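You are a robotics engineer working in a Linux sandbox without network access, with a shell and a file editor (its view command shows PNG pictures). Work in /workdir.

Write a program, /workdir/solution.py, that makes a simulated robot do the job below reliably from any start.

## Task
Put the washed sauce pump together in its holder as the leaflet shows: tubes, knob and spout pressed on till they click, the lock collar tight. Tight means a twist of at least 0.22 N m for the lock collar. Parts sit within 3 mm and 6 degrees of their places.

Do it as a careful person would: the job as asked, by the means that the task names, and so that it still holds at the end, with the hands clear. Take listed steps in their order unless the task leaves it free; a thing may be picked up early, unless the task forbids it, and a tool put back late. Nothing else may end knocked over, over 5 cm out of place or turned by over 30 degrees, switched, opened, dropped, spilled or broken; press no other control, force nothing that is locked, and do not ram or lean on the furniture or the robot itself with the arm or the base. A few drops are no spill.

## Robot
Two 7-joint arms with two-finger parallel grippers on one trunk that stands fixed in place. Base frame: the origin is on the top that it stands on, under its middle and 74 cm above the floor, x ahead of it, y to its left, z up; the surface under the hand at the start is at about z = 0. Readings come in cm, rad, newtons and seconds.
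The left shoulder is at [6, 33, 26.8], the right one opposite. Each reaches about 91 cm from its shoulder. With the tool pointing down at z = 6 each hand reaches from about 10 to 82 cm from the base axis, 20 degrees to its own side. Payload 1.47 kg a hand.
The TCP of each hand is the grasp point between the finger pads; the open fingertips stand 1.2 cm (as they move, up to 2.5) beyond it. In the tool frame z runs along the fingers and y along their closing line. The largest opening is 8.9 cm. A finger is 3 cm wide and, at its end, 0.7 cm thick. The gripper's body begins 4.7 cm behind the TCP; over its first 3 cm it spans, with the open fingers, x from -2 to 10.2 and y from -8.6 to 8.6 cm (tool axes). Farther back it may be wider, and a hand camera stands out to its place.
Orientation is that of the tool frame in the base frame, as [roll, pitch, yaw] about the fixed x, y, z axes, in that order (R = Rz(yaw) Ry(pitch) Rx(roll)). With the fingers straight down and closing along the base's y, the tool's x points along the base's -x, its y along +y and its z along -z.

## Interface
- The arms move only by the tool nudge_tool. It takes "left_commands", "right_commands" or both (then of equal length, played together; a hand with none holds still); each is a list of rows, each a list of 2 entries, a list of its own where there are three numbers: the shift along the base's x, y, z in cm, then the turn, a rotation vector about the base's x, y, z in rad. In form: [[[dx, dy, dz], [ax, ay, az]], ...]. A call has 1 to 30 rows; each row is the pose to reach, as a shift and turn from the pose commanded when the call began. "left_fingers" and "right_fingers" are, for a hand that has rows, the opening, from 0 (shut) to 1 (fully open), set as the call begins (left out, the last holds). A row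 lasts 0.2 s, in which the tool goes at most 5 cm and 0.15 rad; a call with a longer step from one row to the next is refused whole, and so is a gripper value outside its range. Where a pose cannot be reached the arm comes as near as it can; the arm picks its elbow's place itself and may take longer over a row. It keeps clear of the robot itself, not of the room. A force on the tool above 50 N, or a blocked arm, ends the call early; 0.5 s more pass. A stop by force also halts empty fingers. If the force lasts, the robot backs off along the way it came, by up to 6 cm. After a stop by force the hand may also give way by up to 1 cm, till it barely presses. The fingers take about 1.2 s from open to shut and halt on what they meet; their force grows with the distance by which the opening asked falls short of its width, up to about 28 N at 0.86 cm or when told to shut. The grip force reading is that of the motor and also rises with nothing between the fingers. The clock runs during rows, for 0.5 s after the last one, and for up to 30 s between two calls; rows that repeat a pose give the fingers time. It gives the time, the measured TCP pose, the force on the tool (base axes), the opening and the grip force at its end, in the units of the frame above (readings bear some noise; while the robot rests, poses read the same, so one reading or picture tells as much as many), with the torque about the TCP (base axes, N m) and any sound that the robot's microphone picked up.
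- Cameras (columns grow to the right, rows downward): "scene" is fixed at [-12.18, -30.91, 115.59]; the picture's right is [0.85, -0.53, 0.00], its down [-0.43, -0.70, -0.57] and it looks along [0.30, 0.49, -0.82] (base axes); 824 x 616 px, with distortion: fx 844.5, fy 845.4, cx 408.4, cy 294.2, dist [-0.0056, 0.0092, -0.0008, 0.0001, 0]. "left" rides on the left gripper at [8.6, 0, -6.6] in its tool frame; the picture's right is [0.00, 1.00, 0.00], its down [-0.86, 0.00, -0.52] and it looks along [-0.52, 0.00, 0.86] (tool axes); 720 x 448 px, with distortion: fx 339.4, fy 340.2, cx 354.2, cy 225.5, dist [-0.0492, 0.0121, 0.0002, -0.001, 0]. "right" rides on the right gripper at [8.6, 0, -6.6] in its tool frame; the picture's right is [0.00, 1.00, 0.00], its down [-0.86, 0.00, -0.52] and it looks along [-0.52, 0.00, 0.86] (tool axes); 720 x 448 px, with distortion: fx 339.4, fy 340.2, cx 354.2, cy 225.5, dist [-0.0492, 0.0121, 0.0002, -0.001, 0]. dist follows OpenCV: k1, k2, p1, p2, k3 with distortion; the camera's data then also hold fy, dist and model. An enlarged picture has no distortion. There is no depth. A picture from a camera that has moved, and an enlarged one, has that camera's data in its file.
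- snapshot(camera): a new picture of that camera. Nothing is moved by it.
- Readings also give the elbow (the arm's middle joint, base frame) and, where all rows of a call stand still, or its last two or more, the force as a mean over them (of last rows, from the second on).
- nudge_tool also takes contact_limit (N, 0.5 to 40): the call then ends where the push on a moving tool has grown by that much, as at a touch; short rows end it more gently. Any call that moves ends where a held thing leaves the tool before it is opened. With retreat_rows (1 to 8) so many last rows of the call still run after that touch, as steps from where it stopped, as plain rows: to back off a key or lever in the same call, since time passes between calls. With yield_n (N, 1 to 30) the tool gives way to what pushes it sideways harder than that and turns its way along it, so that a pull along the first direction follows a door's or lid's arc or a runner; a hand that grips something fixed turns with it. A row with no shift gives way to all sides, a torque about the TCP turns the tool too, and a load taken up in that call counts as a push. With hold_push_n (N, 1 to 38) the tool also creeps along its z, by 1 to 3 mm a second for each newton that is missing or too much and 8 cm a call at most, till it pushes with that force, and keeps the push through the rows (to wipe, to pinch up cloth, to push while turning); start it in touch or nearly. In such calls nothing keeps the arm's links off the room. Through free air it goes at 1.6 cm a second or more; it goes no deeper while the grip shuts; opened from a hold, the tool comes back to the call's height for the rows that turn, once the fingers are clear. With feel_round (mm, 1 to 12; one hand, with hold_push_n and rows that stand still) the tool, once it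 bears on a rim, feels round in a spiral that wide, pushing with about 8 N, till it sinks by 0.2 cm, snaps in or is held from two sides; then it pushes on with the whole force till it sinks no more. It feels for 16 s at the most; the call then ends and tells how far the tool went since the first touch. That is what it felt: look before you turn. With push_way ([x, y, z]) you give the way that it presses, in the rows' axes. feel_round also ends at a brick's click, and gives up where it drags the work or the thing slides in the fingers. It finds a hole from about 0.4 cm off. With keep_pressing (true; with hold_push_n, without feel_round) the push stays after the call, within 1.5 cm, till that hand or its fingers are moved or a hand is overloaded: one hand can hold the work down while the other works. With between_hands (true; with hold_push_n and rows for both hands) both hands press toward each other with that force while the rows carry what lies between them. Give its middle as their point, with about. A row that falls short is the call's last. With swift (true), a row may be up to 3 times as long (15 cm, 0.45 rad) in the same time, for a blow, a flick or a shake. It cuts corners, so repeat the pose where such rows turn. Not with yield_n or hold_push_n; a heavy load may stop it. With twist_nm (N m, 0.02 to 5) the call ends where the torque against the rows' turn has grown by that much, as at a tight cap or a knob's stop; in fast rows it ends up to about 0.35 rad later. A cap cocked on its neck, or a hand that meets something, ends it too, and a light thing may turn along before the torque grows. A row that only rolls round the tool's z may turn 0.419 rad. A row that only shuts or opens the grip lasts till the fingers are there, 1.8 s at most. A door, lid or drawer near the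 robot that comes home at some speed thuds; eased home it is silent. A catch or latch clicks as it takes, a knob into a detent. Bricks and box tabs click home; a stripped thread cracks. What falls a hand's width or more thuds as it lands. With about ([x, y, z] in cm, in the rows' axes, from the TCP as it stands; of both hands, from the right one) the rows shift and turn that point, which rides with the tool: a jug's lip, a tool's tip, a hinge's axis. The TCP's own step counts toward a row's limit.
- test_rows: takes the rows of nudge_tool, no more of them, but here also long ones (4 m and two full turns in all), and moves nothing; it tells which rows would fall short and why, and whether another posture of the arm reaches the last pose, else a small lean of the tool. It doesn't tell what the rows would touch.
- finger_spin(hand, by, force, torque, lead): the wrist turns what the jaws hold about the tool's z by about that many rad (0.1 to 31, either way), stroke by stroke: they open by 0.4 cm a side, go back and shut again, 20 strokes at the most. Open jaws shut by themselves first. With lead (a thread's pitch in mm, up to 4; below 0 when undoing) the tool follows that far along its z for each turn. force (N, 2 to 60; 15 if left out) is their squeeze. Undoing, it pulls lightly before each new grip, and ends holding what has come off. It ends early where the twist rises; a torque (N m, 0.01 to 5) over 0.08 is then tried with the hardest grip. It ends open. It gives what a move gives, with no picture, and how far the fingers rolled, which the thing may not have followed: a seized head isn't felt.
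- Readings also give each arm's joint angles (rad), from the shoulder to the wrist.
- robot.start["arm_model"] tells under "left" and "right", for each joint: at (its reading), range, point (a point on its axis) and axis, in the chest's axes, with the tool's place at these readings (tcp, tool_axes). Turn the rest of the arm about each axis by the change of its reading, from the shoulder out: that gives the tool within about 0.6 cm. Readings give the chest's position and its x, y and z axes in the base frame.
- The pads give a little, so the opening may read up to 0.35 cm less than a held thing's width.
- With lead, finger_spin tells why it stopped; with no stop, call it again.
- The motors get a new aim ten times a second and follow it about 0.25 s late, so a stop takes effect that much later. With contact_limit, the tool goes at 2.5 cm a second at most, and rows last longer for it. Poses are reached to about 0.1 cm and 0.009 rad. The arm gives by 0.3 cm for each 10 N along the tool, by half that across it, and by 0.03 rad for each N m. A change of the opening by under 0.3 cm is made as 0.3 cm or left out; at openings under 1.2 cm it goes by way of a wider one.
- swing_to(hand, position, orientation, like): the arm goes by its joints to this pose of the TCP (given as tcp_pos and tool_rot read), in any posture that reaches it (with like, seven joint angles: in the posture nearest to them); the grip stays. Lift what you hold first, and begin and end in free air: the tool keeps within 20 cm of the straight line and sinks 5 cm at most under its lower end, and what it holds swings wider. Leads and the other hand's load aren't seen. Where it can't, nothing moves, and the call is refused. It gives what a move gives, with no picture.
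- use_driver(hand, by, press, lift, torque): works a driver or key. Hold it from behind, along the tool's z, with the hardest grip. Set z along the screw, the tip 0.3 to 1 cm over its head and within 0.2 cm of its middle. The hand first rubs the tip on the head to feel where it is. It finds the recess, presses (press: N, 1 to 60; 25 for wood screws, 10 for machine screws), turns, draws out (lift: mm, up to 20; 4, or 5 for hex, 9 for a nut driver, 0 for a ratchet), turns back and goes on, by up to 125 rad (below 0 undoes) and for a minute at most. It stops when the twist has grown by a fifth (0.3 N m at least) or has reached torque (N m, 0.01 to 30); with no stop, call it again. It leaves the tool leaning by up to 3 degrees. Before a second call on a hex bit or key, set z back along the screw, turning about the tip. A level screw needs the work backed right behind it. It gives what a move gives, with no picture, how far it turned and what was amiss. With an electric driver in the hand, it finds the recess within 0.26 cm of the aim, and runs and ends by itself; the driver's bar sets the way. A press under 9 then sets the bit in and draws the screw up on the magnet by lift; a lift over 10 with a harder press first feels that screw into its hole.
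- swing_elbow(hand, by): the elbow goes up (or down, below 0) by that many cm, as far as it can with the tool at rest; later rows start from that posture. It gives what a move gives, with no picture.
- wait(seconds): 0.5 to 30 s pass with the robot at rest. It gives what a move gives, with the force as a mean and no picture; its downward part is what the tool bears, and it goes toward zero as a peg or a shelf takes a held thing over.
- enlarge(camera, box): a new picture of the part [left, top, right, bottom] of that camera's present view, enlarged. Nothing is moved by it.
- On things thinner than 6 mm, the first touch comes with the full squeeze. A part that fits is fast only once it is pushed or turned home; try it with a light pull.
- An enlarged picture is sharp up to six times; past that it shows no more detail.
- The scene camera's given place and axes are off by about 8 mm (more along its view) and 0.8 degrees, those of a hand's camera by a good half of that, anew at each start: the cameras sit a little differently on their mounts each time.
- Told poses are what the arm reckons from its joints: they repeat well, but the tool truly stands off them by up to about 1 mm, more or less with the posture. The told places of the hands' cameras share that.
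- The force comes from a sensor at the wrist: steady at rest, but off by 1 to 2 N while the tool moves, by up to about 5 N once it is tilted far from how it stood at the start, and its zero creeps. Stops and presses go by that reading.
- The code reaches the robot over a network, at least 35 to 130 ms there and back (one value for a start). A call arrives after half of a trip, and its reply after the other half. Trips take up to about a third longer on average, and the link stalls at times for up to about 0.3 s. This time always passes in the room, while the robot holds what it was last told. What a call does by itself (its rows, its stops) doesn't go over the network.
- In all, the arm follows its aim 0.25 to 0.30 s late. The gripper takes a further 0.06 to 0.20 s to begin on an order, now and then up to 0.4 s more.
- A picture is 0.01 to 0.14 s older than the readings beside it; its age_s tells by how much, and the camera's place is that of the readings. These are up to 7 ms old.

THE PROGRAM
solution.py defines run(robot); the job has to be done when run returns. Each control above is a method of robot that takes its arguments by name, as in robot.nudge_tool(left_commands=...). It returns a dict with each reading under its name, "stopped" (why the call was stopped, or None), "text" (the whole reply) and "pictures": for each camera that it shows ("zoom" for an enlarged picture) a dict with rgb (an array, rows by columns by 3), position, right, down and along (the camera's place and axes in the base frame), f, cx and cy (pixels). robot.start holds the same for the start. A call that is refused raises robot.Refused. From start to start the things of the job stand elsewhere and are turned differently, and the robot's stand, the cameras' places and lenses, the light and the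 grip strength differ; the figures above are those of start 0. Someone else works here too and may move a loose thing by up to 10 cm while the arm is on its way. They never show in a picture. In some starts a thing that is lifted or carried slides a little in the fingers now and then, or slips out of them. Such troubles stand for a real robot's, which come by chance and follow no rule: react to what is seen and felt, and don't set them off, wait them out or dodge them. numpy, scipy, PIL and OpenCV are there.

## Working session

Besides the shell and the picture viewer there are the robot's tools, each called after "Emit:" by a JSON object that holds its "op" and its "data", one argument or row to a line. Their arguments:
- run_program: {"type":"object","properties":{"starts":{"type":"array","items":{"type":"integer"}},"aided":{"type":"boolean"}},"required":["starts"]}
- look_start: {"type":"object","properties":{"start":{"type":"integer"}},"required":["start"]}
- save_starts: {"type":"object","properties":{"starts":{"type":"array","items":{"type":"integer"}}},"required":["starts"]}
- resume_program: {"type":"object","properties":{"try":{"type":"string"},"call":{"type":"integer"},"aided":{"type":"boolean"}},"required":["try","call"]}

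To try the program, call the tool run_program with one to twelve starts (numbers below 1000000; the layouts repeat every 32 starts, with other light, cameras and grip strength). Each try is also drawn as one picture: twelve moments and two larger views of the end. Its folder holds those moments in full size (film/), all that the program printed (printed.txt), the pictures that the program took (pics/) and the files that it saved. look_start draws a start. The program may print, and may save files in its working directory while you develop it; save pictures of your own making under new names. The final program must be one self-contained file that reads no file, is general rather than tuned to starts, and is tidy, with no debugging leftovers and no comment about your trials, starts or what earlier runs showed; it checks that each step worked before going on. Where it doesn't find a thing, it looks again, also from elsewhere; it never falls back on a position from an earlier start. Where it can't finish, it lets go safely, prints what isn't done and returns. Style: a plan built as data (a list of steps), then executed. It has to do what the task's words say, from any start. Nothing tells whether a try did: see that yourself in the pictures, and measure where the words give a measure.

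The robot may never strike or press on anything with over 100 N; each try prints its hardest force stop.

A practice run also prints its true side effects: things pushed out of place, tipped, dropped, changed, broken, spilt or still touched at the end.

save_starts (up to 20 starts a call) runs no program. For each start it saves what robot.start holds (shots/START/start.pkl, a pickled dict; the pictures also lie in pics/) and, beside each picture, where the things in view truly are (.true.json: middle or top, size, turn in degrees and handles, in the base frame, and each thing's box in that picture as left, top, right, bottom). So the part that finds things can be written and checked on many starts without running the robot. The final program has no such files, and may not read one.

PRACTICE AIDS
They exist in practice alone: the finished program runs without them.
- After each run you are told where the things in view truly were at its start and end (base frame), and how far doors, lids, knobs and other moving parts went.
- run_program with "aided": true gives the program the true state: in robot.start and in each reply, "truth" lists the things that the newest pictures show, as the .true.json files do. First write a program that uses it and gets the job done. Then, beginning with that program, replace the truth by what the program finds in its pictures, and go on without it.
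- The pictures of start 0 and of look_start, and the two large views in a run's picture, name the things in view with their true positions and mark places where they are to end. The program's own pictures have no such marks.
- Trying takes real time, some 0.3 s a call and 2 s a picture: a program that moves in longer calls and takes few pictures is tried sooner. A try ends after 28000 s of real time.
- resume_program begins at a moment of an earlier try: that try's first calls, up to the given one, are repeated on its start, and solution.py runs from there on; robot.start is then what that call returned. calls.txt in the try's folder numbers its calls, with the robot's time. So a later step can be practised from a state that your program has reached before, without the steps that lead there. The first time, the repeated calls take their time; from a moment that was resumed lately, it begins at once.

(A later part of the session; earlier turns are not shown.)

```bash
cd /workdir && cat src/e_scene.py src/f_handling.py
```

```text
# ---------------------------------------------------------------- what stands where

# Where each part's lower end lies in the finished pump, in the foot's frame.
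SEATS = {"ball 1": (*BIG, 2.65), "ball 2": (*SMALL, 2.65), "barrel": (*BIG, 2.6), "tube": (*SMALL, 2.6),
         "spring": (*BIG, 4.1), "plunger": (*BIG, 8.6), "cover": (0, 0, 10.5), "collar": (*BIG, 11.4),
         "ring 1": (*BIG, 13.1), "ring 2": (*BIG, 14.3), "knob": (*BIG, 17.45), "spout": (*SMALL, 13.25)}
# The order in which parts are looked for, and the least score at which each counts as found.
WANTED = {"cover": 0.42, "knob": 0.4, "spout": 0.42, "plunger": 0.36, "barrel": 0.42, "tube": 0.42,
          "ring 1": 0.3, "ring 2": 0.3, "ball 1": 0.35, "ball 2": 0.35, "collar": 0.45, "spring": 0.45}
# Where the hand stops to look over the table: x, y and yaw (degrees) in the station's frame.
SURVEY = ((16, 28, 180), (-5.4, 20, 180), (-5.4, 0, 180), (-5.4, -20, 180), (16, -28, 180), (3, -10, -90),
          (13.4, -20, 0), (-7, -20, 0), (13.4, 0, 0), (-7, 20, 0), (13.4, 20, 0), (3, 18, 90))
SECOND_SURVEY = ((24, 32, 180), (4, 34, 135), (-14, 30, 180), (-14, 8, 135), (-14, -12, 180), (0, -32, -135),
                 (20, -34, -135), (22, -26, -45), (4, -32, 0), (-14, -10, -45), (8, 10, 45), (20, 30, 45))
SURVEY_HEIGHT = 31.0
TABLE = ((-36, -39.5), (34, 38.5))          # the corners of this job's part of the table
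LEAFLET_RANGE = ((25, -18), (36, 8))        # where the leaflet's middle may stand
WORK_ROOM = (7.5, 9.0)                      # so far round the foot's middle the hand needs room
TUBE_PEG = (14.5, 16, RACK)
MOUNT_SLACK = (0.4, 0.4, 0.8, 0.01, 0.01, 0.01)


def kind_of(name):
    return name.split()[0]


def grid(low, high, spacing):
    return np.stack(np.meshgrid(*(steps(a, b, spacing) for a, b in zip(low, high)), 0.0), -1).reshape(-1, 3)


class Scene:
    """What is known of the things on the table, and the looking that keeps it so."""

    def __init__(self, rig):
        self.rig, self.arm = rig, rig.left
        self.mount = inverse(self.arm.tool) @ camera_pose(rig.readings["pictures"]["left"])
        self.mount_error = np.eye(4)
        self.station = self.foot = None
        self.leaflets = []
        self.parts, self.built = {}, set()
        self.stale = False          # whether something may have moved since the last survey

    # -- things

    def fixtures(self):
        return [self.station, self.foot, Thing("neighbour", self.station.T), Thing("mast", pose()), *self.leaflets]

    def things(self, without=None):
        return self.fixtures() + [part for part in self.parts.values() if part is not without]

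    def loose(self):
        return [name for name in self.parts if name not in self.built]

    def seat(self, name):
        return self.foot.T @ pose(SEATS[name], spin(-np.pi / 2))

    def pump(self, before=None):
        """The parts of the finished pump, or those that are built in before a given one."""
        return [Thing(kind_of(name), self.seat(name)) for name in itertools.takewhile(lambda name: name != before, SEATS)]

    def lying_on(self, part):
        """The names of the loose parts that lie over this one."""
        own, found = Relief([part]), []
        for name in self.loose():
            other = self.parts[name]
            if other is not part and np.linalg.norm(other.middle - part.middle) < other.shape.reach + part.shape.reach:
                points = other.points(0.3)
                heights = own.top(points, 0.1)
                if np.sum(heights > 0) > 3 and np.mean((points[:, 2] - heights)[heights > 0]) > 0:
                    found.append(name)
        return found

    def crowds_the_foot(self, part):
        """Whether a part lies on the foot, or stands where the hand has to go."""
        x, y, z = np.abs(local(self.foot.T, part.points(0.5))).T
        return np.any(((x < WORK_ROOM[0]) & (y < WORK_ROOM[1]) & (z > 3.8)) | ((x < 3) & (y < 5.5)))

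    def lose(self, name):
        self.parts.pop(name, None)
        self.built.discard(name)
        self.stale = True

    # -- pictures

    def view(self, picture, own=True):
        """A picture of the working hand's camera, or of another, with the robot as it stands."""
        arms = [np.c_[arm.balls(arm.joints[None])[0], arm.radii][(arm.link < 6) | (arm is not self.arm) | (not own)]
                for arm in (self.rig.left, self.rig.right)]
        view = View(picture, self.mount_error if own else np.eye(4), np.concatenate(arms + [POLE_BALLS]))
        if own:
            view.tool = view.told @ inverse(self.mount)
            view.fingers = [Thing(finger_shape(round(self.arm.width, 1)), view.tool)]
        return view

    def picture(self, *things, margin=1.2):
        """A new picture of the hand's camera, enlarged round the given points if there are any."""
        self.rig.call("wait", seconds=0.5)
        lens = self.rig.first_pictures["left"]
        if things:
            points = local(self.arm.tool @ self.mount @ self.mount_error, np.concatenate(things))
            depth, size = points[:, 2:].clip(3), np.array(lens["rgb"].shape[1::-1]) - 1
            pixels = lens["f"] * points[:, :2] / depth + (lens["cx"], lens["cy"])
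            low = (pixels - lens["f"] * margin / depth).min(0).clip(0, size)
            high = (pixels + lens["f"] * margin / depth).max(0).clip(0, size)
            half = size / 2 * max(((high - low) / size).max(), 0.25)
            middle = ((low + high) / 2).clip(half, size - half)
            if half[0] < 0.45 * size[0]:
                box = np.r_[middle - half, middle + half].round().astype(int).tolist()
                return self.view(self.rig.call("enlarge", camera="left", box=box)["pictures"]["zoom"])
        return self.view(self.rig.call("snapshot", camera="left")["pictures"]["left"])

    def tour(self, stops):
        """Pictures from those of the survey's stops that the hand can reach."""
        arm, relief, views = self.arm, Relief(self.things()), []
        for x, y, yaw in stops:
            k = arm.polar(self.station.T @ pose((x, y, SURVEY_HEIGHT), downward(np.radians(yaw)))[None])
            k[:, [0, 3]] = k[:, [0, 3]].clip([29, -2.7], [62, 2.7])
            if arm.go(arm.from_polar(k)[0], relief, floor=SURVEY_HEIGHT - 4, opening=WIDEST):
                views.append(self.picture())
        return views

    # -- finding the fixtures

    def place_station(self, views, middles, yaws):
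        for view in views:
            view.draw([])
        plates, score = place_fixture("plates", views, middles, yaws, 1.6, 1.0)
        self.station, self.foot = Thing("station", plates.T), Thing("foot", plates.T)
        return score

    def find_station(self):
        """Finds the blue holder and rack roughly, in pictures taken from where the robot stands."""
        pictures = [self.rig.call("snapshot", camera=name)["pictures"][name] for name in ("scene", "left", "right")]
        score = self.place_station([self.view(picture, own=False) for picture in pictures],
                                   grid((10, -40), (60, 70), 2.0), ROUND)
        (x0, y0), (x1, y1) = LEAFLET_RANGE
        self.leaflets = [Thing("leaflet", self.station.T @ pose((x - SHAPES["leaflet"].middle[0], y, 0)))
                         for x in (x0 + 3, x1 - 3) for y in (y0, y1)]
        return score > 0.04

    def calibrate(self, views):
        """Fits the station, the error of the camera's mount and the leaflet to the pictures of a survey."""
        first = Thing("plates", self.station.T)
        self.place_station(views, first.middle * [1, 1, 0] + grid((-4, -4), (4, 4), 1.0),
                           azimuth(first.T[:3, 0]) + steps(-0.15, 0.15, 0.05))
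        fits = []
        for depth in (0, 1.2, -1.2):
            self.mount_error[:] = pose((0, 0, depth))
            plates = Thing("plates", self.station.T)
            for span in (2.0, 0.6):
                quality = fit(plates, views, [1, 1, 0, 0, 0, 0.05], span, mount_slack=MOUNT_SLACK)
            fits.append((quality, plates.T, self.mount_error.copy()))
        quality, self.station.T, self.mount_error[:] = max(fits, key=lambda found: found[0])
        self.foot.T = self.station.T
        for view in views:
            view.draw([self.station])
        leaflet, score = place_fixture("leaflet", views, apply(self.station.T, grid(*LEAFLET_RANGE, 0.8)),
                                       azimuth(self.station.T[:3, 0]) + steps(-0.16, 0.16, 0.03), 0.7, 0.2)
        if score > 0.1:
            self.leaflets = [leaflet]
        return quality > 0.62

    # -- finding the parts

    def spots(self, spacing):
        """Points of the table where a part may lie."""
        spots = apply(self.station.T, grid(*TABLE, spacing))
        return spots[(spots[:, 0] > -7) & (Relief(self.fixtures() + self.bases()).top(spots, 0.1) < 5)]

    def bases(self):
        return [Thing("base", pose(arm.shoulder * [1, 1, 0])) for arm in (self.rig.left, self.rig.right)]

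    def shown(self, part, views):
        """How well the pictures show a part where it is taken to be (0 to 1), and how much of it is in sight."""
        others = self.things(without=part)
        sight = sum(len(view.outline(part, others)[0]) for view in views) / part.shape.edge_count
        for view in views:
            view.draw(others)
        quality = fit(Thing(part.kind, part.T), views, np.zeros(6), 0.05, others)
        return (quality + match(part.shape, part.T[None], views, 0.06, 400)[0]) / 2, sight

    def take_stock(self, views):
        """Forgets the parts that a survey does not show where they were, and looks for all that are missing."""
        for name in self.loose():
            score, sight = self.shown(self.parts[name], views)
            if sight > 0.4 and score < WANTED[name]:
                self.lose(name)
        tube = Thing("tube", self.station.T @ pose(TUBE_PEG))
        if "tube" not in self.parts and fit(tube, views, [0.2, 0.2, 0, 0.02, 0.02, 0], 0.2, self.fixtures()) > 0.45:
            self.parts["tube"] = tube
        for name in (name for name in WANTED if name not in self.parts):
            fixed = self.fixtures() + self.bases() + [self.parts[built] for built in self.built if built != "cover"]
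            part, score = search(kind_of(name), views, self.spots, fixed, list(self.parts.values()))
            if score > WANTED[name]:
                self.parts[name] = part
        self.stale = False

    def look_closely(self, name):
        """Brings a loose part's pose up to date from a new picture."""
        part = self.parts[name]
        view, others = self.picture(part.points(1.0)), self.things(without=part)
        refine(part, [view], Relief(others), others, span=0.3)
        score, sight = self.shown(part, [view])
        if sight > 0.08 and score < 0.8 * WANTED[name]:
            self.lose(name)
            raise Trouble(f"the {part.kind} is not where it was")

    def measure_load(self, view, slack):
        """Fits the thing in the hand to a picture; slack is in tool axes.  False if the picture does not bear it out."""
        load, grip = self.arm.load, apply(view.tool, (tip(self.arm.width) - 0.6) * UP[None])[0]
        held = Thing(load.kind, view.tool @ load.T)
        quality = fit(held, [view], slack, max(slack[:3]), self.things(), view.tool[:3, :3], grip)
        if quality > 0.35:
            load.T = inverse(view.tool) @ held.T
        return quality > 0.35


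# ---------------------------------------------------------------- taking and setting down

@dataclass
class Grip:
    """How a part is held: its width there, the point (x, z) at the fingertips when it is built in,
    and the points that may lie between the pads when it is only moved."""
    width: float
    fitting: tuple
    anchors: tuple


@dataclass
class Grasp:
    """A way to take a part: the tool's pose in the part's frame, the width held and the opening to come with."""
    T: np.ndarray
    width: float
    opening: float


GRIPS = {
    "ball": Grip(1.3, (0, 0.25), ((0, 0.65),)),
    "barrel": Grip(3.6, (0, 8.0), ((0, 9.2), (0, 5.0), (0, 4.0))),
    "tube": Grip(1.6, (0, 8.0), ((0, 9.8), (0, 5.0))),
    "spring": Grip(2.5, (0, 3.2), ((0, 3.3), (0, 2.25))),
    "plunger": Grip(1.0, (0, 7.2), ((0, 7.5), (0, 5.5), (0, 4.0))),
    "cover": Grip(5.6, (2, 0.2), ((0, 0.6), (2, 0.6), (-2, 0.6), (4, 0.6), (-4, 0.6))),
    "collar": Grip(4.7, (0, 0.5), ((0, 1.1),)),
    "ring": Grip(2.6, (0, 0.25), ((0, 0.8),)),
    "knob": Grip(3.8, (0, 1.1), ((0, 2.0),)),
    "spout": Grip(2.8, (0, 0.9), ((0, 2.0),)),
}
KEYED = ("cover", "spout")          # the parts that are not round
TWO_ENDED = ("spring", "ring")      # the parts that have no top and bottom
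# The cover can also be pinched lengthwise, with a finger's corner in its big hole: middle (x) and width.
PINCHES = ((-4.87, 2.26), (2.87, 6.26))
# Where on the pad an anchor may lie (across, back from the tip), and what that costs.
PAD_SPOTS = ((0, 1.2, 0), (0, 0.7, 0.2), (0, 0.4, 0.4), (0.7, 0.7, 0.6), (-0.7, 0.7, 0.6), (0.8, 0.4, 1.0),
             (-0.8, 0.4, 1.0), (1.2, 0.3, 2.0), (-1.2, 0.3, 2.0))
# How far each finger opens, the margin round the gripper, and what that costs.
CLEARANCES = ((1.0, 1.2, 0), (0.9, 0.6, 0.4), (0.6, 0.4, 1.0), (0.35, 0.2, 2.5))
FREE_RANGE = ((-17, -34, 0), (17, 35, 2 * np.pi))       # where parts may be set down: x, y, yaw in the station's frame
STEEPEST = np.radians(64)
EASY = 2.6          # a grasp that costs less has room to spare
SQUEEZE = 1.0       # so far under a part's width the fingers are told to shut
EMPTY_FLOOR = 12.0  # the empty hand crosses the table no lower than this


def end_for_end(kind):
    return turned(pose(), [0, np.pi, 0], SHAPES[kind].middle)


def pinches(middle, width):
    """Tool poses in the cover's frame that put the fingers' corners into its thickness, on its centre line."""
    pitches = np.radians([22, 30, 40, 50, -22, -30, -40, -50])
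    axes = downward(np.array([-np.pi / 2, np.pi / 2]))[:, None] @ rotation(np.outer(pitches, [0, 1, 0]))
    corners = np.c_[-1.6 * np.sign(pitches), 0 * pitches, 0 * pitches + tip(width)]
    aside = (0.6 / np.tan(2 * pitches) * [[1], [-1]])[..., None] * [0, 1, 0]
    return pose((middle, 0, 0.17) + aside - (axes @ corners[..., None])[..., 0], axes).reshape(-1, 4, 4)


def grasp_tables(kind, fitting):
    """For each width at which a part can be held: that width, tool poses in the part's frame and their costs."""
    grip, reach = GRIPS[kind], tip(GRIPS[kind].width)
    if fitting and kind != "ball":
        yaws = ROUND[:1] if kind in KEYED else ROUND
        return [(grip.width, pose((grip.fitting[0], 0, grip.fitting[1] + reach), downward(yaws)), 0 * yaws)]
    yaws = ROUND[::12] if kind == "cover" else ROUND
    axes = (downward(yaws)[:, None] @ rotation(np.outer(ROUND, [0, 1, 0]))).reshape(-1, 3, 3)
    ways = list(itertools.product(enumerate(grip.anchors), (spot for spot in PAD_SPOTS if spot[1] < 0.5 or kind != "ball")))
    grasps = np.concatenate([pose((x, 0, z) - axes @ (across, 0, reach - back), axes)
                             for (_, (x, z)), (across, back, _) in ways])
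    costs = np.repeat([0.1 * rank + cost for (rank, _), (*_, cost) in ways], len(axes))
    if kind in TWO_ENDED:
        grasps, costs = np.r_[grasps, end_for_end(kind) @ grasps], np.r_[costs, costs]
    return [(grip.width, grasps, costs)] + [(width, pinches(middle, width), 1.0)
                                            for middle, width in PINCHES if kind == "cover"]


def levelled(part):
    """The pose of a round part spun about its own axis so that its y axis is level."""
    if part.kind == "ball":
        return pose(part.middle - part.shape.middle)
    if part.kind in KEYED:
        return part.T
    T = part.T @ end_for_end(part.kind) if part.kind in TWO_ENDED and lean(part.T) > 2 else part.T
    axis = T[:3, 2]
    return pose(T[:3, 3], rotation(tipping(UP, axis)) @ spin(azimuth(axis) if 0.4 < lean(T) < 2.7 else 0.0))


def is_upright(part):
    return lean(levelled(part)) < 0.06


def over_table(tools, hand):
    """For tool poses, whether the gripper is steep enough and stays over the table."""
    lowest = [(tools[..., 2, :3] @ points[ConvexHull(points).vertices].T).min(-1) + tools[..., 2, 3]
              for points in (hand.fingers, hand.body)]
    return (np.pi - lean(tools) < STEEPEST) & (np.abs(tools[..., 2, 1]) < 0.4) & (lowest[0] > 0.14) & (lowest[1] > 0.8)


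def landings(kind, grasps, width):
    """For grasps, the best way to set the part down, upright if that can be: its cost and its pose at the origin."""
    ways = rests(kind)
    costs = np.where(lean(ways) < 0.1, 0, 3 + 3 * lean(ways))
    if kind in TWO_ENDED:
        ways, costs = np.r_[ways, ways @ end_for_end(kind)], np.r_[costs, costs]
    spins = np.pi / 2 - azimuth(grasps[:, :3, 1]) + [[0], [np.pi]]
    ways = (ways[:, None, None] @ pose(axes=spin(spins * (kind not in KEYED)))).reshape(2 * len(ways), -1, 4, 4)
    tools = ways @ grasps
    costs = np.where(over_table(tools, Hand(width)), np.repeat(costs, 2)[:, None] + 1.5 * (np.pi - lean(tools)), np.inf)
    return costs.min(0), ways[costs.argmin(0), np.arange(len(grasps))]


def clear_grasps(part, fitting, obstacles):
    """The grasps that the gripper has room for, each after its cost."""
    own, others, found = Relief([part]), Relief(obstacles), []
    for width, grasps, costs in grasp_tables(part.kind, fitting):
        tools, shut = part.T @ grasps, Hand(width)
        costs = costs + 1.5 * (np.pi - lean(tools)) + 6 * np.abs(tools[:, 2, 1])
        keep = np.flatnonzero(over_table(tools, shut))
        keep = keep[shut.clears(others, tools[keep], 0.1)]
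        keep = keep[part.shape.depth(apply(grasps[keep], shut.fingers)).max(1, initial=0) < 0.07]
        if len(keep) and not fitting:
            costs[keep] += landings(part.kind, grasps[keep], width)[0]
            keep = keep[costs[keep] < np.inf]
        for gap, margin, cost in CLEARANCES:
            hand = Hand(width + 2 * gap)
            fits = hand.clears(others, tools[keep], margin)
            fits[fits] = hand.clears(own, tools[keep[fits]], 0.2)
            found += [(costs[k] + cost, Grasp(grasps[k], width, width + 2 * gap)) for k in keep[fits]]
            keep = keep[~fits]
    return found


class Handler:
    """Takes parts up and sets them down."""

    def __init__(self, scene):
        self.scene, self.arm = scene, scene.arm
        self.holding = None         # the name of the part in the hand

    # -- planning

    def reachable(self, options, tool_of, relief):
        """Those of the options (cost, choice) whose tool pose the arm reaches, the cheapest first."""
        options = sorted(options, key=lambda option: option[0])
        for first in range(0, len(options), 120):
            costs = self.arm.approaches(np.array([tool_of(choice) for _, choice in options[first:first + 120]]), relief)[0]
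            yield from sorted(((cost + 0.5 * effort, choice) for (cost, choice), effort in zip(options[first:], costs)
                               if effort < np.inf), key=lambda option: option[0])

    def grasps(self, part, fitting, obstacles):
        part.T = levelled(part)
        return self.reachable(clear_grasps(part, fitting, obstacles), lambda grasp: part.T @ grasp.T,
                              Relief(obstacles + [part]))

    def cheapest(self, part, fitting, obstacles):
        return next(self.grasps(part, fitting, obstacles), (np.inf,))[0]

    def free_places(self, part, grasp):
        """Poses for a part at free spots of the table where the arm can set it down with this grasp."""
        scene = self.scene
        things = scene.things(without=part) + scene.pump() + scene.bases()
        relief, resting = Relief(things), landings(part.kind, grasp.T[None], grasp.width)[1][0]
        resting = shifted(resting, -Thing(part.kind, resting).middle * [1, 1, 0])
        marks = RANDOM.uniform(*FREE_RANGE, (4000, 3))
        places = scene.station.T @ pose(marks * [1, 1, 0], spin(marks[:, 2])) @ resting
        outlines, spots = apply(places, scatter(part.shape.skin(0.3), 24)), places[:, :3, 3]
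        room = relief.distance(outlines).min(1)
        out = np.linalg.norm((spots - self.arm.shoulder)[:, :2], axis=1)
        costs = (0.5 * (6 - room).clip(0) + 0.3 * (np.abs(out - 41) - 13).clip(0) + RANDOM.uniform(0, 0.7, len(room))
                 + 0.15 * (17 - np.linalg.norm(marks[:, :2], axis=1)).clip(0)
                 + 0.01 * np.linalg.norm(spots - part.middle, axis=1))
        fits = (room > 1.8) & (largest(np.abs(local(scene.station.T, outlines)) - (*WORK_ROOM, 99)).min(1) > 0.5)
        fits[fits] = Hand(grasp.width + 1.6).clears(relief, shifted(places[fits] @ grasp.T, 0.1 * UP), 0.8)
        return (place for _, place in self.reachable(zip(costs[fits], places[fits]), lambda T: T @ grasp.T, relief))

    def good_places(self, part, grasp):
        """The free places, first those from which the part is easy to take for building in or for standing up."""
        obstacles, poor = self.scene.things(without=part) + self.scene.pump(), []
        for place in itertools.islice(self.free_places(part, grasp), 30):
            moved = Thing(part.kind, place)
            cost = self.cheapest(moved, is_upright(moved), obstacles) - EASY * (not is_upright(moved))
            if cost < EASY:
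                yield place
            else:
                poor.append((cost, place))
        yield from (place for _, place in sorted(poor, key=lambda option: option[0]))

    def lookout(self, tool, opening, relief):
        """A pose drawn back from a grasp, from which the hand's camera sees the part."""
        hand, above = Hand(opening), shifted(tool, 2.5 * UP)
        for rise in (0, 2, 4, 6):
            lookout = shifted(above, rise * UP - 4 * tool[:3, 2])
            way = pose(np.linspace(above[:3, 3], lookout[:3, 3], 8)[1:], tool[:3, :3])
            if hand.clears(relief, way, 0.2).all():
                return lookout
        return shifted(tool, 6.5 * UP)

    def is_handy(self, name):
        """Whether a part stands upright and can be taken as it is built in, beside the pump as it will then be."""
        scene, part = self.scene, self.scene.parts[name]
        if not is_upright(part) or scene.lying_on(part) or scene.crowds_the_foot(part):
            return False
        others = scene.things(without=part)
        cost = self.cheapest(part, True, others + scene.pump(before=name))
        return cost < EASY or cost < self.cheapest(part, False, others) + 0.5

    def in_the_way(self, part, waiting):
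        """The names of the loose parts that may keep the gripper from this one, the likeliest first."""
        scene = self.scene
        movable = {name: scene.parts[name] for name in scene.loose() if name not in waiting}
        fixed = [thing for thing in scene.things(without=part) if thing not in movable.values()]
        for _, grasp in self.grasps(part, False, fixed):
            hand, tools = Hand(grasp.opening), (part.T @ grasp.T)[None]
            return sorted(movable, key=lambda name: (hand.clears(Relief([movable[name]]), tools, 0.6)[0],
                                                     np.linalg.norm(movable[name].middle - part.middle)))
        return []

    # -- moves

    def approach(self, part, fitting):
        """Goes to the lookout of the best grasp that works, and gives that grasp or None."""
        relief, others = Relief(self.scene.things()), self.scene.things(without=part)
        grasps = (grasp for _, grasp in itertools.islice(self.grasps(part, fitting, others), 40)
                  if fitting or next(self.free_places(part, grasp), None) is not None)
        for grasp in itertools.islice(grasps, 6):
            tool = part.T @ grasp.T
            if self.arm.go(self.lookout(tool, grasp.opening, relief), relief, [shifted(tool, 2.5 * UP), tool],
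                           EMPTY_FLOOR, grasp.opening):
                return grasp
        return None

    def take(self, name, fitting):
        """Takes a part up, as it is built in or to move it; False if there is no grasp for it."""
        arm, scene, part = self.arm, self.scene, self.scene.parts[name]
        grasp = self.approach(part, fitting)
        if not grasp:
            return False
        scene.look_closely(name)
        tool = part.T @ grasp.T
        if not arm.move(shifted(tool, 2.5 * UP), contact_limit=4):
            arm.settle(shifted(tool, 2.5 * UP))
            arm.sink(tool, 0.4, 4)
        reached = np.linalg.norm(arm.tool[:3, 3] - tool[:3, 3]) < 0.3
        if reached:
            arm.fingers(grasp.width - SQUEEZE)
        if not reached or abs(arm.width - grasp.width) > 0.3:
            arm.fingers(grasp.opening)
            arm.rise(3)
            scene.lose(name)
            raise Trouble(f"the fingers did not {'shut on' if reached else 'reach'} the {part.kind}")
        held = inverse(arm.tool) @ part.T
        held[:3, :3] = rotation([1, 0, 1] * turn_between(held, inverse(grasp.T))) @ held[:3, :3]
        held[1, 3] = inverse(grasp.T)[1, 3]
        arm.load, arm.load_width, self.holding = Thing(part.kind, held), arm.width, name
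        del scene.parts[name]
        if fitting:
            scene.measure_load(scene.picture(arm.held.points(1.0)), [0.3, 0.12, 0.02, 0.005, 0.01, 0.05])
        arm.rise(2.5)
        return True

    def let_go(self, gap):
        """Opens the fingers by so much a side."""
        arm = self.arm
        self.scene.parts[self.holding] = arm.held
        arm.load = self.holding = None
        arm.fingers(arm.load_width + 2 * gap)

    def set_down(self):
        """Sets the part in the hand down on a free spot."""
        arm, scene, name = self.arm, self.scene, self.holding
        grasp, relief = Grasp(inverse(arm.load.T), arm.width, arm.width), Relief(scene.things())
        for place in itertools.islice(self.good_places(arm.held, grasp), 8):
            if arm.go(shifted(place @ grasp.T, 1.5 * UP), relief, [place @ grasp.T]):
                break
        else:
            raise Trouble(f"no free place was found for the {arm.load.kind}")
        scene.measure_load(scene.picture(arm.held.points(1.0)), [0.15, 0.05, 0.3, 0.01, 0.08, 0.02])
        tool = place @ inverse(arm.load.T)
        arm.move(shifted(tool, 1.2 * UP))
        arm.sink(shifted(tool, -0.8 * UP), 0.2, 2.5)
        self.let_go(0.8)
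        scene.parts[name].T = place
        arm.travel(arm.line(arm.aim, shifted(arm.aim, 2.5 * UP), self.lookout(arm.aim, arm.width, Relief(scene.things()))))
        scene.look_closely(name)

    def move_aside(self, name, waiting=()):
        """Moves a part to a free spot and stands it up there, or else moves something that lies in its way."""
        scene, part = self.scene, self.scene.parts[name]
        blockers = [other for other in scene.lying_on(part) if other not in waiting]
        if not blockers and self.take(name, False):
            return self.set_down()
        blockers = blockers or self.in_the_way(part, (name, *waiting))
        if not blockers:
            raise Trouble(f"no grasp was found for the {part.kind}")
        return self.move_aside(blockers[0], (*waiting, name))

    def locate(self, name):
        """Makes sure that the table is known and this part is found on it."""
        scene = self.scene
        if scene.stale:
            scene.take_stock(scene.tour(SURVEY))
        if name not in scene.parts and "cover" in scene.loose() and scene.parts["cover"].middle[2] > 0.6:
            self.move_aside("cover")
            scene.take_stock(scene.tour(SURVEY))
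        if name not in scene.parts:
            scene.take_stock(scene.tour(SECOND_SURVEY))
        if name not in scene.parts:
            scene.stale = True
            raise Trouble(f"the {kind_of(name)} was not found")

    def make_handy(self, name):
        for _ in range(6):
            self.locate(name)
            if self.is_handy(name):
                return
            self.move_aside(name)
        raise Trouble(f"the {kind_of(name)} could not be laid ready")

    def empty_hand(self):
        """After a trouble: notes a part that has left the fingers, or sets down one that is still in them."""
        arm = self.arm
        if arm.load_gone:
            self.scene.lose(self.holding)
            arm.load = self.holding = None
            arm.rise(3)
        elif arm.load:
            self.set_down()
```

```bash
cd /workdir && cat src/g_building.py src/h_plan.py dev/harness.py dev/build.sh dev/edit.py dev/rec.py
```

```text
# ---------------------------------------------------------------- building

PARKING = pose((12, -66, 38), downward(0.0))        # where the right hand waits
WORK_YAW = -np.pi / 2       # parts are built in with the hand's camera on this side of the station
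TRIES = 6
# What is added to the aim (x, y in the station's frame) at each try to set a part on.
NUDGES = ((0, 0), (0, 0), (0, 0.1), (0, -0.1), (0.1, 0), (-0.1, 0), (0, 0.2), (0, -0.2))
HARDEST = 47.0              # N: the hardest press
FLANGED = ("barrel", "tube")        # the parts that the fingertips press by a flange
STIFFNESS = 17.0            # N for each cm that the hand is told to go into what it presses on
STROKE = 0.9                # the hand turns the collar from so far on one side of WORK_YAW to the other
TIGHT, ENOUGH = 0.36, 0.26  # N m: the twist aimed at, and the least that is accepted


@dataclass
class Step:
    """A step of the job.  Heights are those of the part over its seat."""
    part: str
    action: str             # the method of Builder that does it
    onto: tuple = ()        # what guides the part as it enters, and what guides it further down
    entry: float = 0.0      # the height at which it enters
    home: float = 0.3       # below this height it is on, and may be let go or pressed or screwed home
    peek: tuple = (0, 0)    # how far aside (tool x, y) it is held while its place is looked at


class Builder:
    """Carries out the steps of the plan."""

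    def __init__(self, robot):
        self.rig = Rig(robot)
        self.arm, self.scene = self.rig.left, Scene(self.rig)
        self.handler = Handler(self.scene)
        self.free = np.zeros(3)     # the force reading with nothing touched

    def carry_out(self, step):
        """Tries a step until it has worked; False if it has not."""
        for _ in range(TRIES):
            try:
                self.handler.empty_hand()
                getattr(self, step.action)(step)
                return True
            except Trouble as trouble:
                print(f"{step.action} {step.part}: {trouble}")
        return False

    def withdraw(self):
        """Lets go of anything that is still held, and lifts the hand clear."""
        arm = self.arm
        for action in (self.handler.empty_hand, self.put_down_here, lambda: arm.rise(GATE - arm.tool[2, 3])):
            try:
                action()
            except Trouble as trouble:
                print(f"withdraw: {trouble}")

    def put_down_here(self):
        if self.arm.load and not self.arm.load_gone:
            self.arm.sink(shifted(self.arm.aim, -(self.arm.held.points(0.5)[:, 2].min() + 0.5) * UP), 0.3, 3)
            self.handler.let_go(0.8)
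        self.arm.load = None

    # -- getting ready

    def survey(self, _):
        """Parks the right hand, and finds the holder, the rack, the leaflet and the parts."""
        scene, right = self.scene, self.rig.right
        found = scene.find_station()
        if np.linalg.norm(right.tool[:3, 3] - PARKING[:3, 3]) > 2:
            right.go(PARKING, Relief([Thing("leaflet", pose((50, y, 0))) for y in (-50, -10, 30, 70)]), floor=28)
        if not found:
            self.arm.go(turned(shifted(self.arm.aim, 2 * UP), 0.5 * UP, self.arm.aim[:3, 3]), Relief([]), floor=GATE)
            raise Trouble("the holder was not seen")
        views = scene.tour(SURVEY)
        if len(views) < 4 or not scene.calibrate(views):
            raise Trouble("the holder does not fit the pictures")
        scene.take_stock(views)

    def clear_foot(self, _):
        """Moves away what lies on the foot or stands too near it."""
        scene = self.scene
        for name in WANTED:
            for _ in range(TRIES):
                self.handler.locate(name)
                if not scene.crowds_the_foot(scene.parts[name]):
                    break
                self.handler.move_aside(name)
            else:
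                raise Trouble(f"the {kind_of(name)} could not be moved away")

    def lay_ready(self, step):
        self.handler.make_handy(step.part)

    # -- bringing a part to its place

    def height(self, step):
        return self.arm.held.T[2, 3] - self.scene.seat(step.part)[2, 3]

    def tool_for(self, step, height):
        """The tool pose at which the part in the hand stands upright so far over its seat."""
        seat, load = shifted(self.scene.seat(step.part), height * UP), self.arm.load
        if load.kind not in KEYED:
            seat[:3, :3] = self.scene.foot.T[:3, :3] @ spin(azimuth(downward(WORK_YAW) @ load.T[:3, 0]))
        return seat @ inverse(load.T)

    def guide(self, name, view):
        """Fits the foot or a part that is built in; gives how far aside from its place it stands at each height."""
        scene = self.scene
        thing = scene.foot if name == "foot" else scene.parts[name]
        others, top = [*scene.things(without=thing), self.arm.held], thing.shape.solids[-1].high[2]
        pivot, slack, span = thing.T[:3, 3] + top * thing.T[:3, 2], [0.2, 0.2, 0.01, 0.004, 0.004, 0.01], 0.25
        if name == "plunger":
            pivot, slack, span = thing.T[:3, 3], [0.08, 0.08, 0.01, 0.04, 0.04, 0], 0.5
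        before = thing.T
        if fit(thing, [view], slack, span, others, pivot=pivot) < 0.3:
            thing.T = before
        if name == "foot":
            thing.T = pose(thing.T[:3, 3] * [1, 1, 0], spin(azimuth(thing.T[:3, 0])))
            return lambda z: np.zeros(3)
        start, axis = thing.T[:3, 3], thing.T[:3, 2]
        return lambda z: (start + axis * (min(z - start[2], top)) - scene.seat(name)[:3, 3]) * [1, 1, 0]

    def line_up(self, step, nudge):
        """Brings the part to just over its place by a picture of both; gives the tool poses of its way down."""
        arm, scene = self.arm, self.scene
        over = self.tool_for(step, step.entry + 3)
        peek, mouth = shifted(over, over[:3, :2] @ step.peek), scene.seat(step.part)[:3, 3] + step.entry * UP
        if np.linalg.norm((arm.aim - over)[:2, 3]) < 1 and np.linalg.norm(turn_between(arm.aim, over)) < 0.2:
            arm.travel(arm.line(arm.aim, shifted(arm.aim, (over - arm.aim)[2, 3] * UP), peek))
        elif not arm.go(peek, Relief(scene.things()), [over, self.tool_for(step, 0)]):
            raise Trouble("the arm found no way to the pump")
        view = scene.picture(arm.held.points(1.0), mouth + 2 * circle(2, 1) - 1.5 * UP)
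        if not (scene.measure_load(view, [0.05, 0.03, 0.4, 0.005, 0.02, 0.02])
                or scene.measure_load(view, [0.5, 0.05, 0.8, 0.01, 0.15, 0.1])):
            raise Trouble(f"the {arm.load.kind} does not sit in the fingers as it should")
        guides, level = [self.guide(name, view) for name in step.onto], mouth[2] - step.entry
        nudge = scene.foot.T[:3, :2] @ nudge
        lag = np.zeros(3)

        def way(height):
            share = ramp(height, step.entry / 2, max(step.entry - 0.8, step.entry / 2 + 0.1))
            aside = share * guides[0](level + height) + (1 - share) * guides[-1](level + height)
            return shifted(self.tool_for(step, height), aside + nudge + lag)

        arm.travel(arm.line(arm.aim, way(step.entry + 2.8)))
        for height in step.entry + np.array([1.9, 1.1, 0.45]):
            arm.travel([way(height)])
            lag += ((way(height) @ arm.load.T - arm.held.T)[:3, 3] - lag) * [0.6, 0.6, 0]
        self.free = arm.read("force")
        return way

    def push(self, limit, depth, stride):
        """Presses down bit by bit, giving way sideways, up to a force or a depth or a snap; True at a snap."""
        arm, bottom = self.arm, self.arm.tool[2, 3] - depth
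        for _ in range(int((limit / STIFFNESS + depth) / stride) + 4):
            force = arm.read("force") - self.free
            if force[2] > limit or arm.tool[2, 3] < bottom:
                break
            stopped = arm.run([shifted(arm.aim, 0.025 * force * [1, 1, 0] - stride * UP)] * 3)
            if "snap" in self.rig.heard[-1] or stopped:
                return "snap" in self.rig.heard[-1]
        return False

    def relax(self):
        """Takes the push off without moving what is held."""
        self.arm.move(shifted(self.arm.aim, (self.arm.tool - self.arm.aim)[:3, 3] + 0.03 * UP))

    def lower(self, step, way, end):
        """Lowers the part along its way to the height end or to where it rests; False if it stands on a rim."""
        arm, give = self.arm, np.zeros(3)
        for _ in range(5):
            rows = [shifted(way(height), give) for height in steps(self.height(step), end, 0.25)[1:]]
            if not arm.run(rows, contact_limit=3) or self.height(step) < step.home:
                return True
            touch, before = self.height(step), arm.aim
            self.push(10, 0.25, 0.12)
            if self.height(step) < step.home:
                return True
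            if self.height(step) > touch - 0.15:
                break
            give += (arm.aim - before)[:3, 3] * [1, 1, 0]
        return False

    def set_on(self, step, end=-0.5):
        """Takes the part and brings it down onto its place, unless it is there already."""
        if step.part in self.scene.built:
            return
        self.handler.make_handy(step.part)
        if not self.handler.take(step.part, True):
            self.handler.move_aside(step.part)
            raise Trouble("the arm found no way to the part")
        for nudge in NUDGES:
            way = self.line_up(step, nudge)
            try:
                if self.lower(step, way, end):
                    return
            except Trouble:
                if not self.arm.load_gone:
                    self.arm.rise(step.entry + 3 - self.height(step))
                    raise
                self.leave(step)
                return self.check(step, step.home)
        self.arm.rise(step.entry + 3 - self.height(step))
        raise Trouble("it would not go on")

    def let_go(self, step, gap):
        """Opens the fingers, and notes the part as standing on its place."""
        if self.arm.load:
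            place = self.arm.held.T[:2, 3]
            self.handler.let_go(gap)
            self.scene.parts[step.part].T = self.scene.seat(step.part)
            self.scene.built.add(step.part)
            if step.action == "press_on":
                self.scene.parts[step.part].T[:2, 3] = place

    def leave(self, step):
        """Lets go of the part on its place, and lifts the hand over the pump."""
        self.let_go(step, 0.6)
        top = max(self.scene.parts[name].points(0.5)[:, 2].max() for name in self.scene.built)
        self.arm.rise(max(top, 6) + 4 - self.arm.aim[2, 3])

    def check(self, step, high=0.25):
        """Makes sure by a picture that a part sits on its place, or no more than `high` over it."""
        scene, part = self.scene, self.scene.parts[step.part]
        view = scene.picture(part.points(1.0))
        seen = Thing(part.kind, part.T)
        quality = fit(seen, [view], [0.05, 0.05, 0.2, 0.01, 0.01, 0.05], 0.2, scene.things(without=part))
        self.note(step, view, seen, quality)

    def note(self, *what):
        pass

    # -- the ways to build a part in

    def drop_in(self, step):
        """Holds the part into its place as far as the fingers allow, and lets it go."""
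        self.set_on(step, end=step.home - 0.1)
        self.leave(step)
        self.check(step)

    def slide_on(self, step):
        self.set_on(step)
        self.leave(step)
        self.check(step)

    def press_on(self, step):
        """Presses a part home till it clicks: in the grip as hard as that holds, and else from on top."""
        arm, scene, kind = self.arm, self.scene, kind_of(step.part)
        self.set_on(step)
        snapped = False
        if arm.load:
            snapped = self.push(HARDEST if kind in FLANGED else 12, 2.0, 0.2)
            self.relax()
        self.leave(step)
        if not snapped:
            part, opening = scene.parts[step.part], 2.6 * (kind == "barrel")
            top = pose(part.T[:3, 3] + (part.shape.solids[0].high[2] + tip(opening)) * UP,
                       scene.foot.T[:3, :3] @ downward(WORK_YAW))
            arm.fingers(opening)
            arm.travel(arm.line(arm.aim, shifted(top, (arm.aim - top)[2, 3] * UP), shifted(top, (step.home + 0.6) * UP)))
            arm.settle(shifted(top, (step.home + 0.6) * UP))
            self.free = arm.read("force")
            arm.sink(shifted(top, -0.5 * UP), 0.2, 3)
            snapped = self.push(HARDEST, 2.0, 0.2)
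            self.leave(step)
            arm.fingers(5)
        if not snapped:
            raise Trouble("it did not click")
        self.check(step)

    def screw_on(self, step):
        """Sets the collar on the thread and turns it, stroke by stroke, until it is tight."""
        arm, scene, width = self.arm, self.scene, GRIPS["collar"].width
        self.set_on(step)
        axis = (arm.held if arm.load else scene.parts["barrel"]).T[:3, 3] * [1, 1, 0]
        grip = pose(axis + (scene.seat(step.part)[2, 3] + 2.9) * UP, scene.foot.T[:3, :3] @ downward(WORK_YAW))
        if arm.load:
            self.push(2.0, 0.3, 0.1)
            self.turn(axis, STROKE, 0.05)
            self.let_go(step, 0.4)
        else:
            arm.fingers(width + 0.8)
            arm.move(shifted(grip, (arm.aim - grip)[2, 3] * UP))
        for _ in range(20):
            arm.travel(arm.line(arm.aim, turned(grip, STROKE * UP, axis)))
            zero = arm.read("wrist_torque")[2]
            arm.fingers(width - SQUEEZE)
            tight = self.turn(axis, 2 * STROKE, 0.12) and self.tighten(axis, zero)
            arm.fingers(width + 0.8)
            if tight:
                break
        self.leave(step)
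        if not tight:
            raise Trouble("it did not get tight")
        self.check(step)

    def turn(self, axis, angle, drop):
        """Turns the hand clockwise about an upright axis; gives the reason if it was stopped."""
        arm = self.arm
        return arm.run([shifted(turned(arm.aim, -part * angle * UP, axis), -part * drop * UP)
                        for part in steps(0, 1, 0.09 / angle)[1:]], twist_nm=0.2)

    def tighten(self, axis, zero):
        """Turns on in small steps; True if the twist that is held reaches what is asked for."""
        arm, twists = self.arm, []
        for _ in range(14):
            arm.run([turned(arm.aim, -0.012 * UP, axis)] * 3)
            twists.append(arm.read("wrist_torque")[2] - zero)
            if twists[-1] > TIGHT:
                return True
        return np.median(twists[-5:]) > ENOUGH


# ---------------------------------------------------------------- the job

PLAN = [
    Step("the table", "survey"),
    Step("the foot", "clear_foot"),
    Step("ball 1", "drop_in", onto=("foot",), entry=1.45, home=1.5),
    Step("ball 2", "drop_in", onto=("foot",), entry=1.45, home=1.5),
    *(Step(name, "lay_ready") for name in ("cover", "barrel", "plunger", "spring", "tube", "collar", "ring 1", "ring 2",
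                                           "knob", "spout")),
    Step("barrel", "press_on", onto=("foot",), entry=1.5, home=1.2, peek=(-1.5, 0)),
    Step("tube", "press_on", onto=("foot",), entry=1.5, home=1.2, peek=(0, 3)),
    Step("spring", "drop_in", onto=("barrel",), entry=8.4, home=5.5),
    Step("plunger", "slide_on", onto=("barrel",), entry=3.9),
    Step("cover", "slide_on", onto=("tube", "barrel"), entry=8.1, peek=(-5, 0)),
    Step("collar", "screw_on", onto=("plunger", "barrel"), entry=7.2, home=0.8),
    Step("ring 1", "slide_on", onto=("plunger",), entry=5.5),
    Step("ring 2", "slide_on", onto=("plunger",), entry=4.3),
    Step("knob", "press_on", onto=("plunger",), entry=1.15, home=0.7),
    Step("spout", "press_on", onto=("tube",), entry=1.35, home=0.8, peek=(0, 3.5)),
]


def run(robot):
    builder = Builder(robot)
    for number, step in enumerate(PLAN):
        if not builder.carry_out(step):
            print("not done:", ", ".join(left.part for left in PLAN[number:] if left.onto))
            break
    else:
        print("the pump is put together")
    builder.withdraw()


# ======== dev harness
import pickle,time,traceback
np.set_printoptions(precision=2,suppress=True,linewidth=200)
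NAMES={'valve ball':'ball','return spring':'spring','plunger':'plunger','pump cover':'cover','portion ring':'ring','outlet tube':'tube','lock collar':'collar','red knob':'knob','swivel spout':'spout','pump barrel':'barrel','valve foot':'foot'}
DEV=dict(log='log.txt',truth=[],spy=None)
def log(*a):
    with open(DEV['log'],'a') as f: print(*a,file=f)
def _pack(r):
    r=dict(r)
    if r.get('pictures'): r['pictures']={n:{**p,'rgb':cv2.imencode('.png',p['rgb'])[1]} for n,p in r['pictures'].items()}
    return r
class Spy:
    def __init__(s,robot,record=True):
        s.r=robot; s.start=robot.start; s.Refused=robot.Refused; s.n=0; DEV['spy']=s
        s.out=open('replies.pkl','wb') if record else None
        if s.out: pickle.dump(_pack(robot.start),s.out)
    def __getattr__(s,name):
        def f(**k):
            s.n+=1
            try: r=getattr(s.r,name)(**k)
            except s.r.Refused as e:
                if s.out: pickle.dump((name,str(e)),s.out); s.out.flush()
                log(s.n,name,'REFUSED',str(e)[:200]); raise
            if s.out: pickle.dump((name,_pack(r)),s.out); s.out.flush()
            if r.get('truth'): DEV['truth']=r['truth']
            h='right' if 'right_commands' in k or k.get('hand')=='right' else 'left'
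            opt=' '.join(f"{a.split('_')[-1]}={round(b,2) if isinstance(b,float) else b}" for a,b in k.items() if 'commands' not in a and a not in('position','orientation','like','hand'))
            if name=='wait': pass
            elif h+'_tcp_pos' in r:
                extra={a:str(b)[:80] for a,b in r.items() if a not in('stopped','text','t','truth','pictures','chest position','chest axes') and not a.startswith(('left_','right_')) and 'joints allow' not in a and 'so far' not in a and 'stopped in' not in a}
                st=(r['stopped'] or '').replace('the force on the tool changed by as much as was asked','touch').replace('stopped in ','').replace(' (left hand)','').split(';')[0][:70]
                log(s.n,f"t{r['t']:.0f}",name[:2]+h[0],len(k.get(h+'_commands',())),opt,'p',*r[h+'_tcp_pos'],'r',*r[h+'_tool_rot'],'F',*r[h+'_force'],'M',*r[h+'_wrist_torque'],'w',r[h+'_grip_width'],st,extra or '')
            elif name=='test_rows':
                if 'every row' not in r['text']: log(s.n,'test',h,r['text'][:200].replace('\n',' '))
            else: log(s.n,name,opt)
            return r
        return f
def _vs(thing):
    c=[t for t in DEV['truth'] if NAMES.get(t['name'])==thing.kind]
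    s=f"{thing.middle} lean {np.degrees(lean(thing.T)):.1f}"
    if not c: return s
    t=min(c,key=lambda t:np.linalg.norm(t['centre']-thing.middle))
    return s+f" err {thing.middle-t['centre']} tilt {t['tilt']}"
def _wrap(owner,name,after):
    old=getattr(owner,name)
    def new(*a,**k):
        r=old(*a,**k); after(r,*a,**k); return r
    setattr(owner,name,new)
_search,_fit=search,fit
def search(kind,*a):
    DEV['quiet']=True; th,sc=_search(kind,*a); DEV['quiet']=False
    log('  SEARCH',kind,f'{sc:.2f}',th and _vs(th)); return th,sc
def fit(thing,views,slack,*a,**k):
    T0=thing.T; m0=thing.middle; q=_fit(thing,views,slack,*a,**k)
    if len(views)==1 and np.any(slack): log('  fit',thing.kind,f'q {q:.2f} moved',thing.middle-m0,np.degrees(turn_between(T0,thing.T)).round(1),'at',_vs(thing))
    return q
_wrap(Scene,'shown',lambda r,s,p,v:log('  shown',p.kind,f'{r[0]:.2f} sight {r[1]:.2f} views {len(v)}'))
_wrap(Scene,'calibrate',lambda r,s,v:log('  CALIB',r,len(v),s.station.T[:3,3],s.mount_error[:3,3],len(s.leaflets)))
_wrap(Handler,'approach',lambda r,s,p,fit_:log('  APPROACH',p.kind,fit_,r and f'open {r[0]:.1f} tilt {np.degrees(np.pi-lean(p.T@r[1])):.0f}'))
_wrap(Builder,'lower',lambda r,s,st,*a:log('  LOWER',st.part,r,f'height {s.height(st):.2f}'))
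_wrap(Builder,'line_up',lambda r,s,st,n:log('  LINEUP',st.part,n,'held',s.arm.held.T[:3,3],'aim',(r(s.height(st))@s.arm.load.T)[:3,3]))
_carry=Builder.carry_out
def _carry_out(s,step):
    DEV['step']=step.action+' '+step.part; log(f'== {step.action} {step.part} call {DEV["spy"].n} cpu {time.process_time():.0f}'); return _carry(s,step)
Builder.carry_out=_carry_out
_print=print
def print(*a,**k):
    if 'file' in k: return _print(*a,**k)
    log('!!',*a); _print(*a)
_run=run
def run(robot):
    try: _run(Spy(robot))
    except Exception: log('CRASH',traceback.format_exc()); raise
    log(f'END cpu {time.process_time():.0f}')
def _dump(view,s,*a,**k):
    with open(DEV.get('states','states.pkl'),'ab') as f:
        pickle.dump(dict(n=DEV['spy'].n,parts={n:(p.kind,p.T) for n,p in s.parts.items()},built=set(s.built),station=s.station.T,foot=s.foot.T,leaflets=[l.T for l in s.leaflets],
                         load=s.arm.load and (s.arm.load.kind,s.arm.load.T),mount_error=s.mount_error.copy(),step=DEV.get('step'),aim=s.arm.aim),f)
_wrap(Scene,'picture',_dump)
cd /workdir; cat src/[a-z]_*.py dev/harness.py > solution.py; python -m py_compile solution.py && python -m pyflakes solution.py 2>/dev/null | grep -v redefinition | head
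class F:
    def __init__(s,p): s.p='/workdir/src/'+p; s.s=open(s.p).read()
    def rep(s,a,b):
        assert s.s.count(a)==1,(a,s.s.count(a)); s.s=s.s.replace(a,b); s.save()
    def between(s,a,b,new):
        assert s.s.count(a)==1,(a,s.s.count(a))
        i=s.s.index(a); j=len(s.s) if b is None else s.s.index(b,i+1); s.s=s.s[:i]+new+s.s[j:]; s.save()
    def save(s): open(s.p,'w').write(s.s)
import pickle,cv2,glob,numpy as np
def stream(p):
    with open(p,'rb') as f:
        while True:
            try: yield pickle.load(f)
            except (EOFError,pickle.UnpicklingError): return
def unpack(r):
    if isinstance(r,dict) and r.get('pictures'): r=dict(r); r['pictures']={n:{**p,'rgb':cv2.imdecode(p['rgb'],1)} for n,p in r['pictures'].items()}
    return r
def rdir(s): return sorted(glob.glob(f'/workdir/runs/*_start{s}'))[-1] if str(s).isdigit() else s
class Replay:
    class Refused(Exception): pass
    def __init__(s,d): s.it=stream(d+'/replies.pkl'); s.start=unpack(next(s.it))
    def __getattr__(s,name):
        def f(**k):
            n,r=next(s.it); assert n==name,(n,name)
            if isinstance(r,str): raise s.Refused(r)
            return unpack(r)
        return f
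class Run:
    """Recorded run: at(n) gives (Builder with state at picture call n, view, truth)."""
    def __init__(s,start,S):
        s.d=rdir(start); s.R=list(stream(s.d+'/replies.pkl')); s.states={x['n']:x for x in stream(s.d+'/states.pkl')}; s.S=S
    def at(s,n):
        S=s.S; st=s.states[n]
        class Rb: start=unpack(s.R[0])
        B=S.Builder(Rb); sc=B.scene
        for k in (*range(1,12),n-1):
            if isinstance(s.R[k][1],dict): B.rig.readings.update({a:b for a,b in s.R[k][1].items() if a!='pictures'})
        sc.station,sc.foot=S.Thing('station',st['station']),S.Thing('foot',st['foot']); sc.leaflets=[S.Thing('leaflet',T) for T in st['leaflets']]
        sc.parts={k:S.Thing(*p) for k,p in st['parts'].items()}; sc.built=set(st['built']); sc.mount_error[:]=st['mount_error']
        B.arm.load=st['load'] and S.Thing(*st['load']); B.arm.aim=st['aim']
        r=unpack(s.R[n][1]); return B,sc.view(list(r['pictures'].values())[0]),r.get('truth')
```

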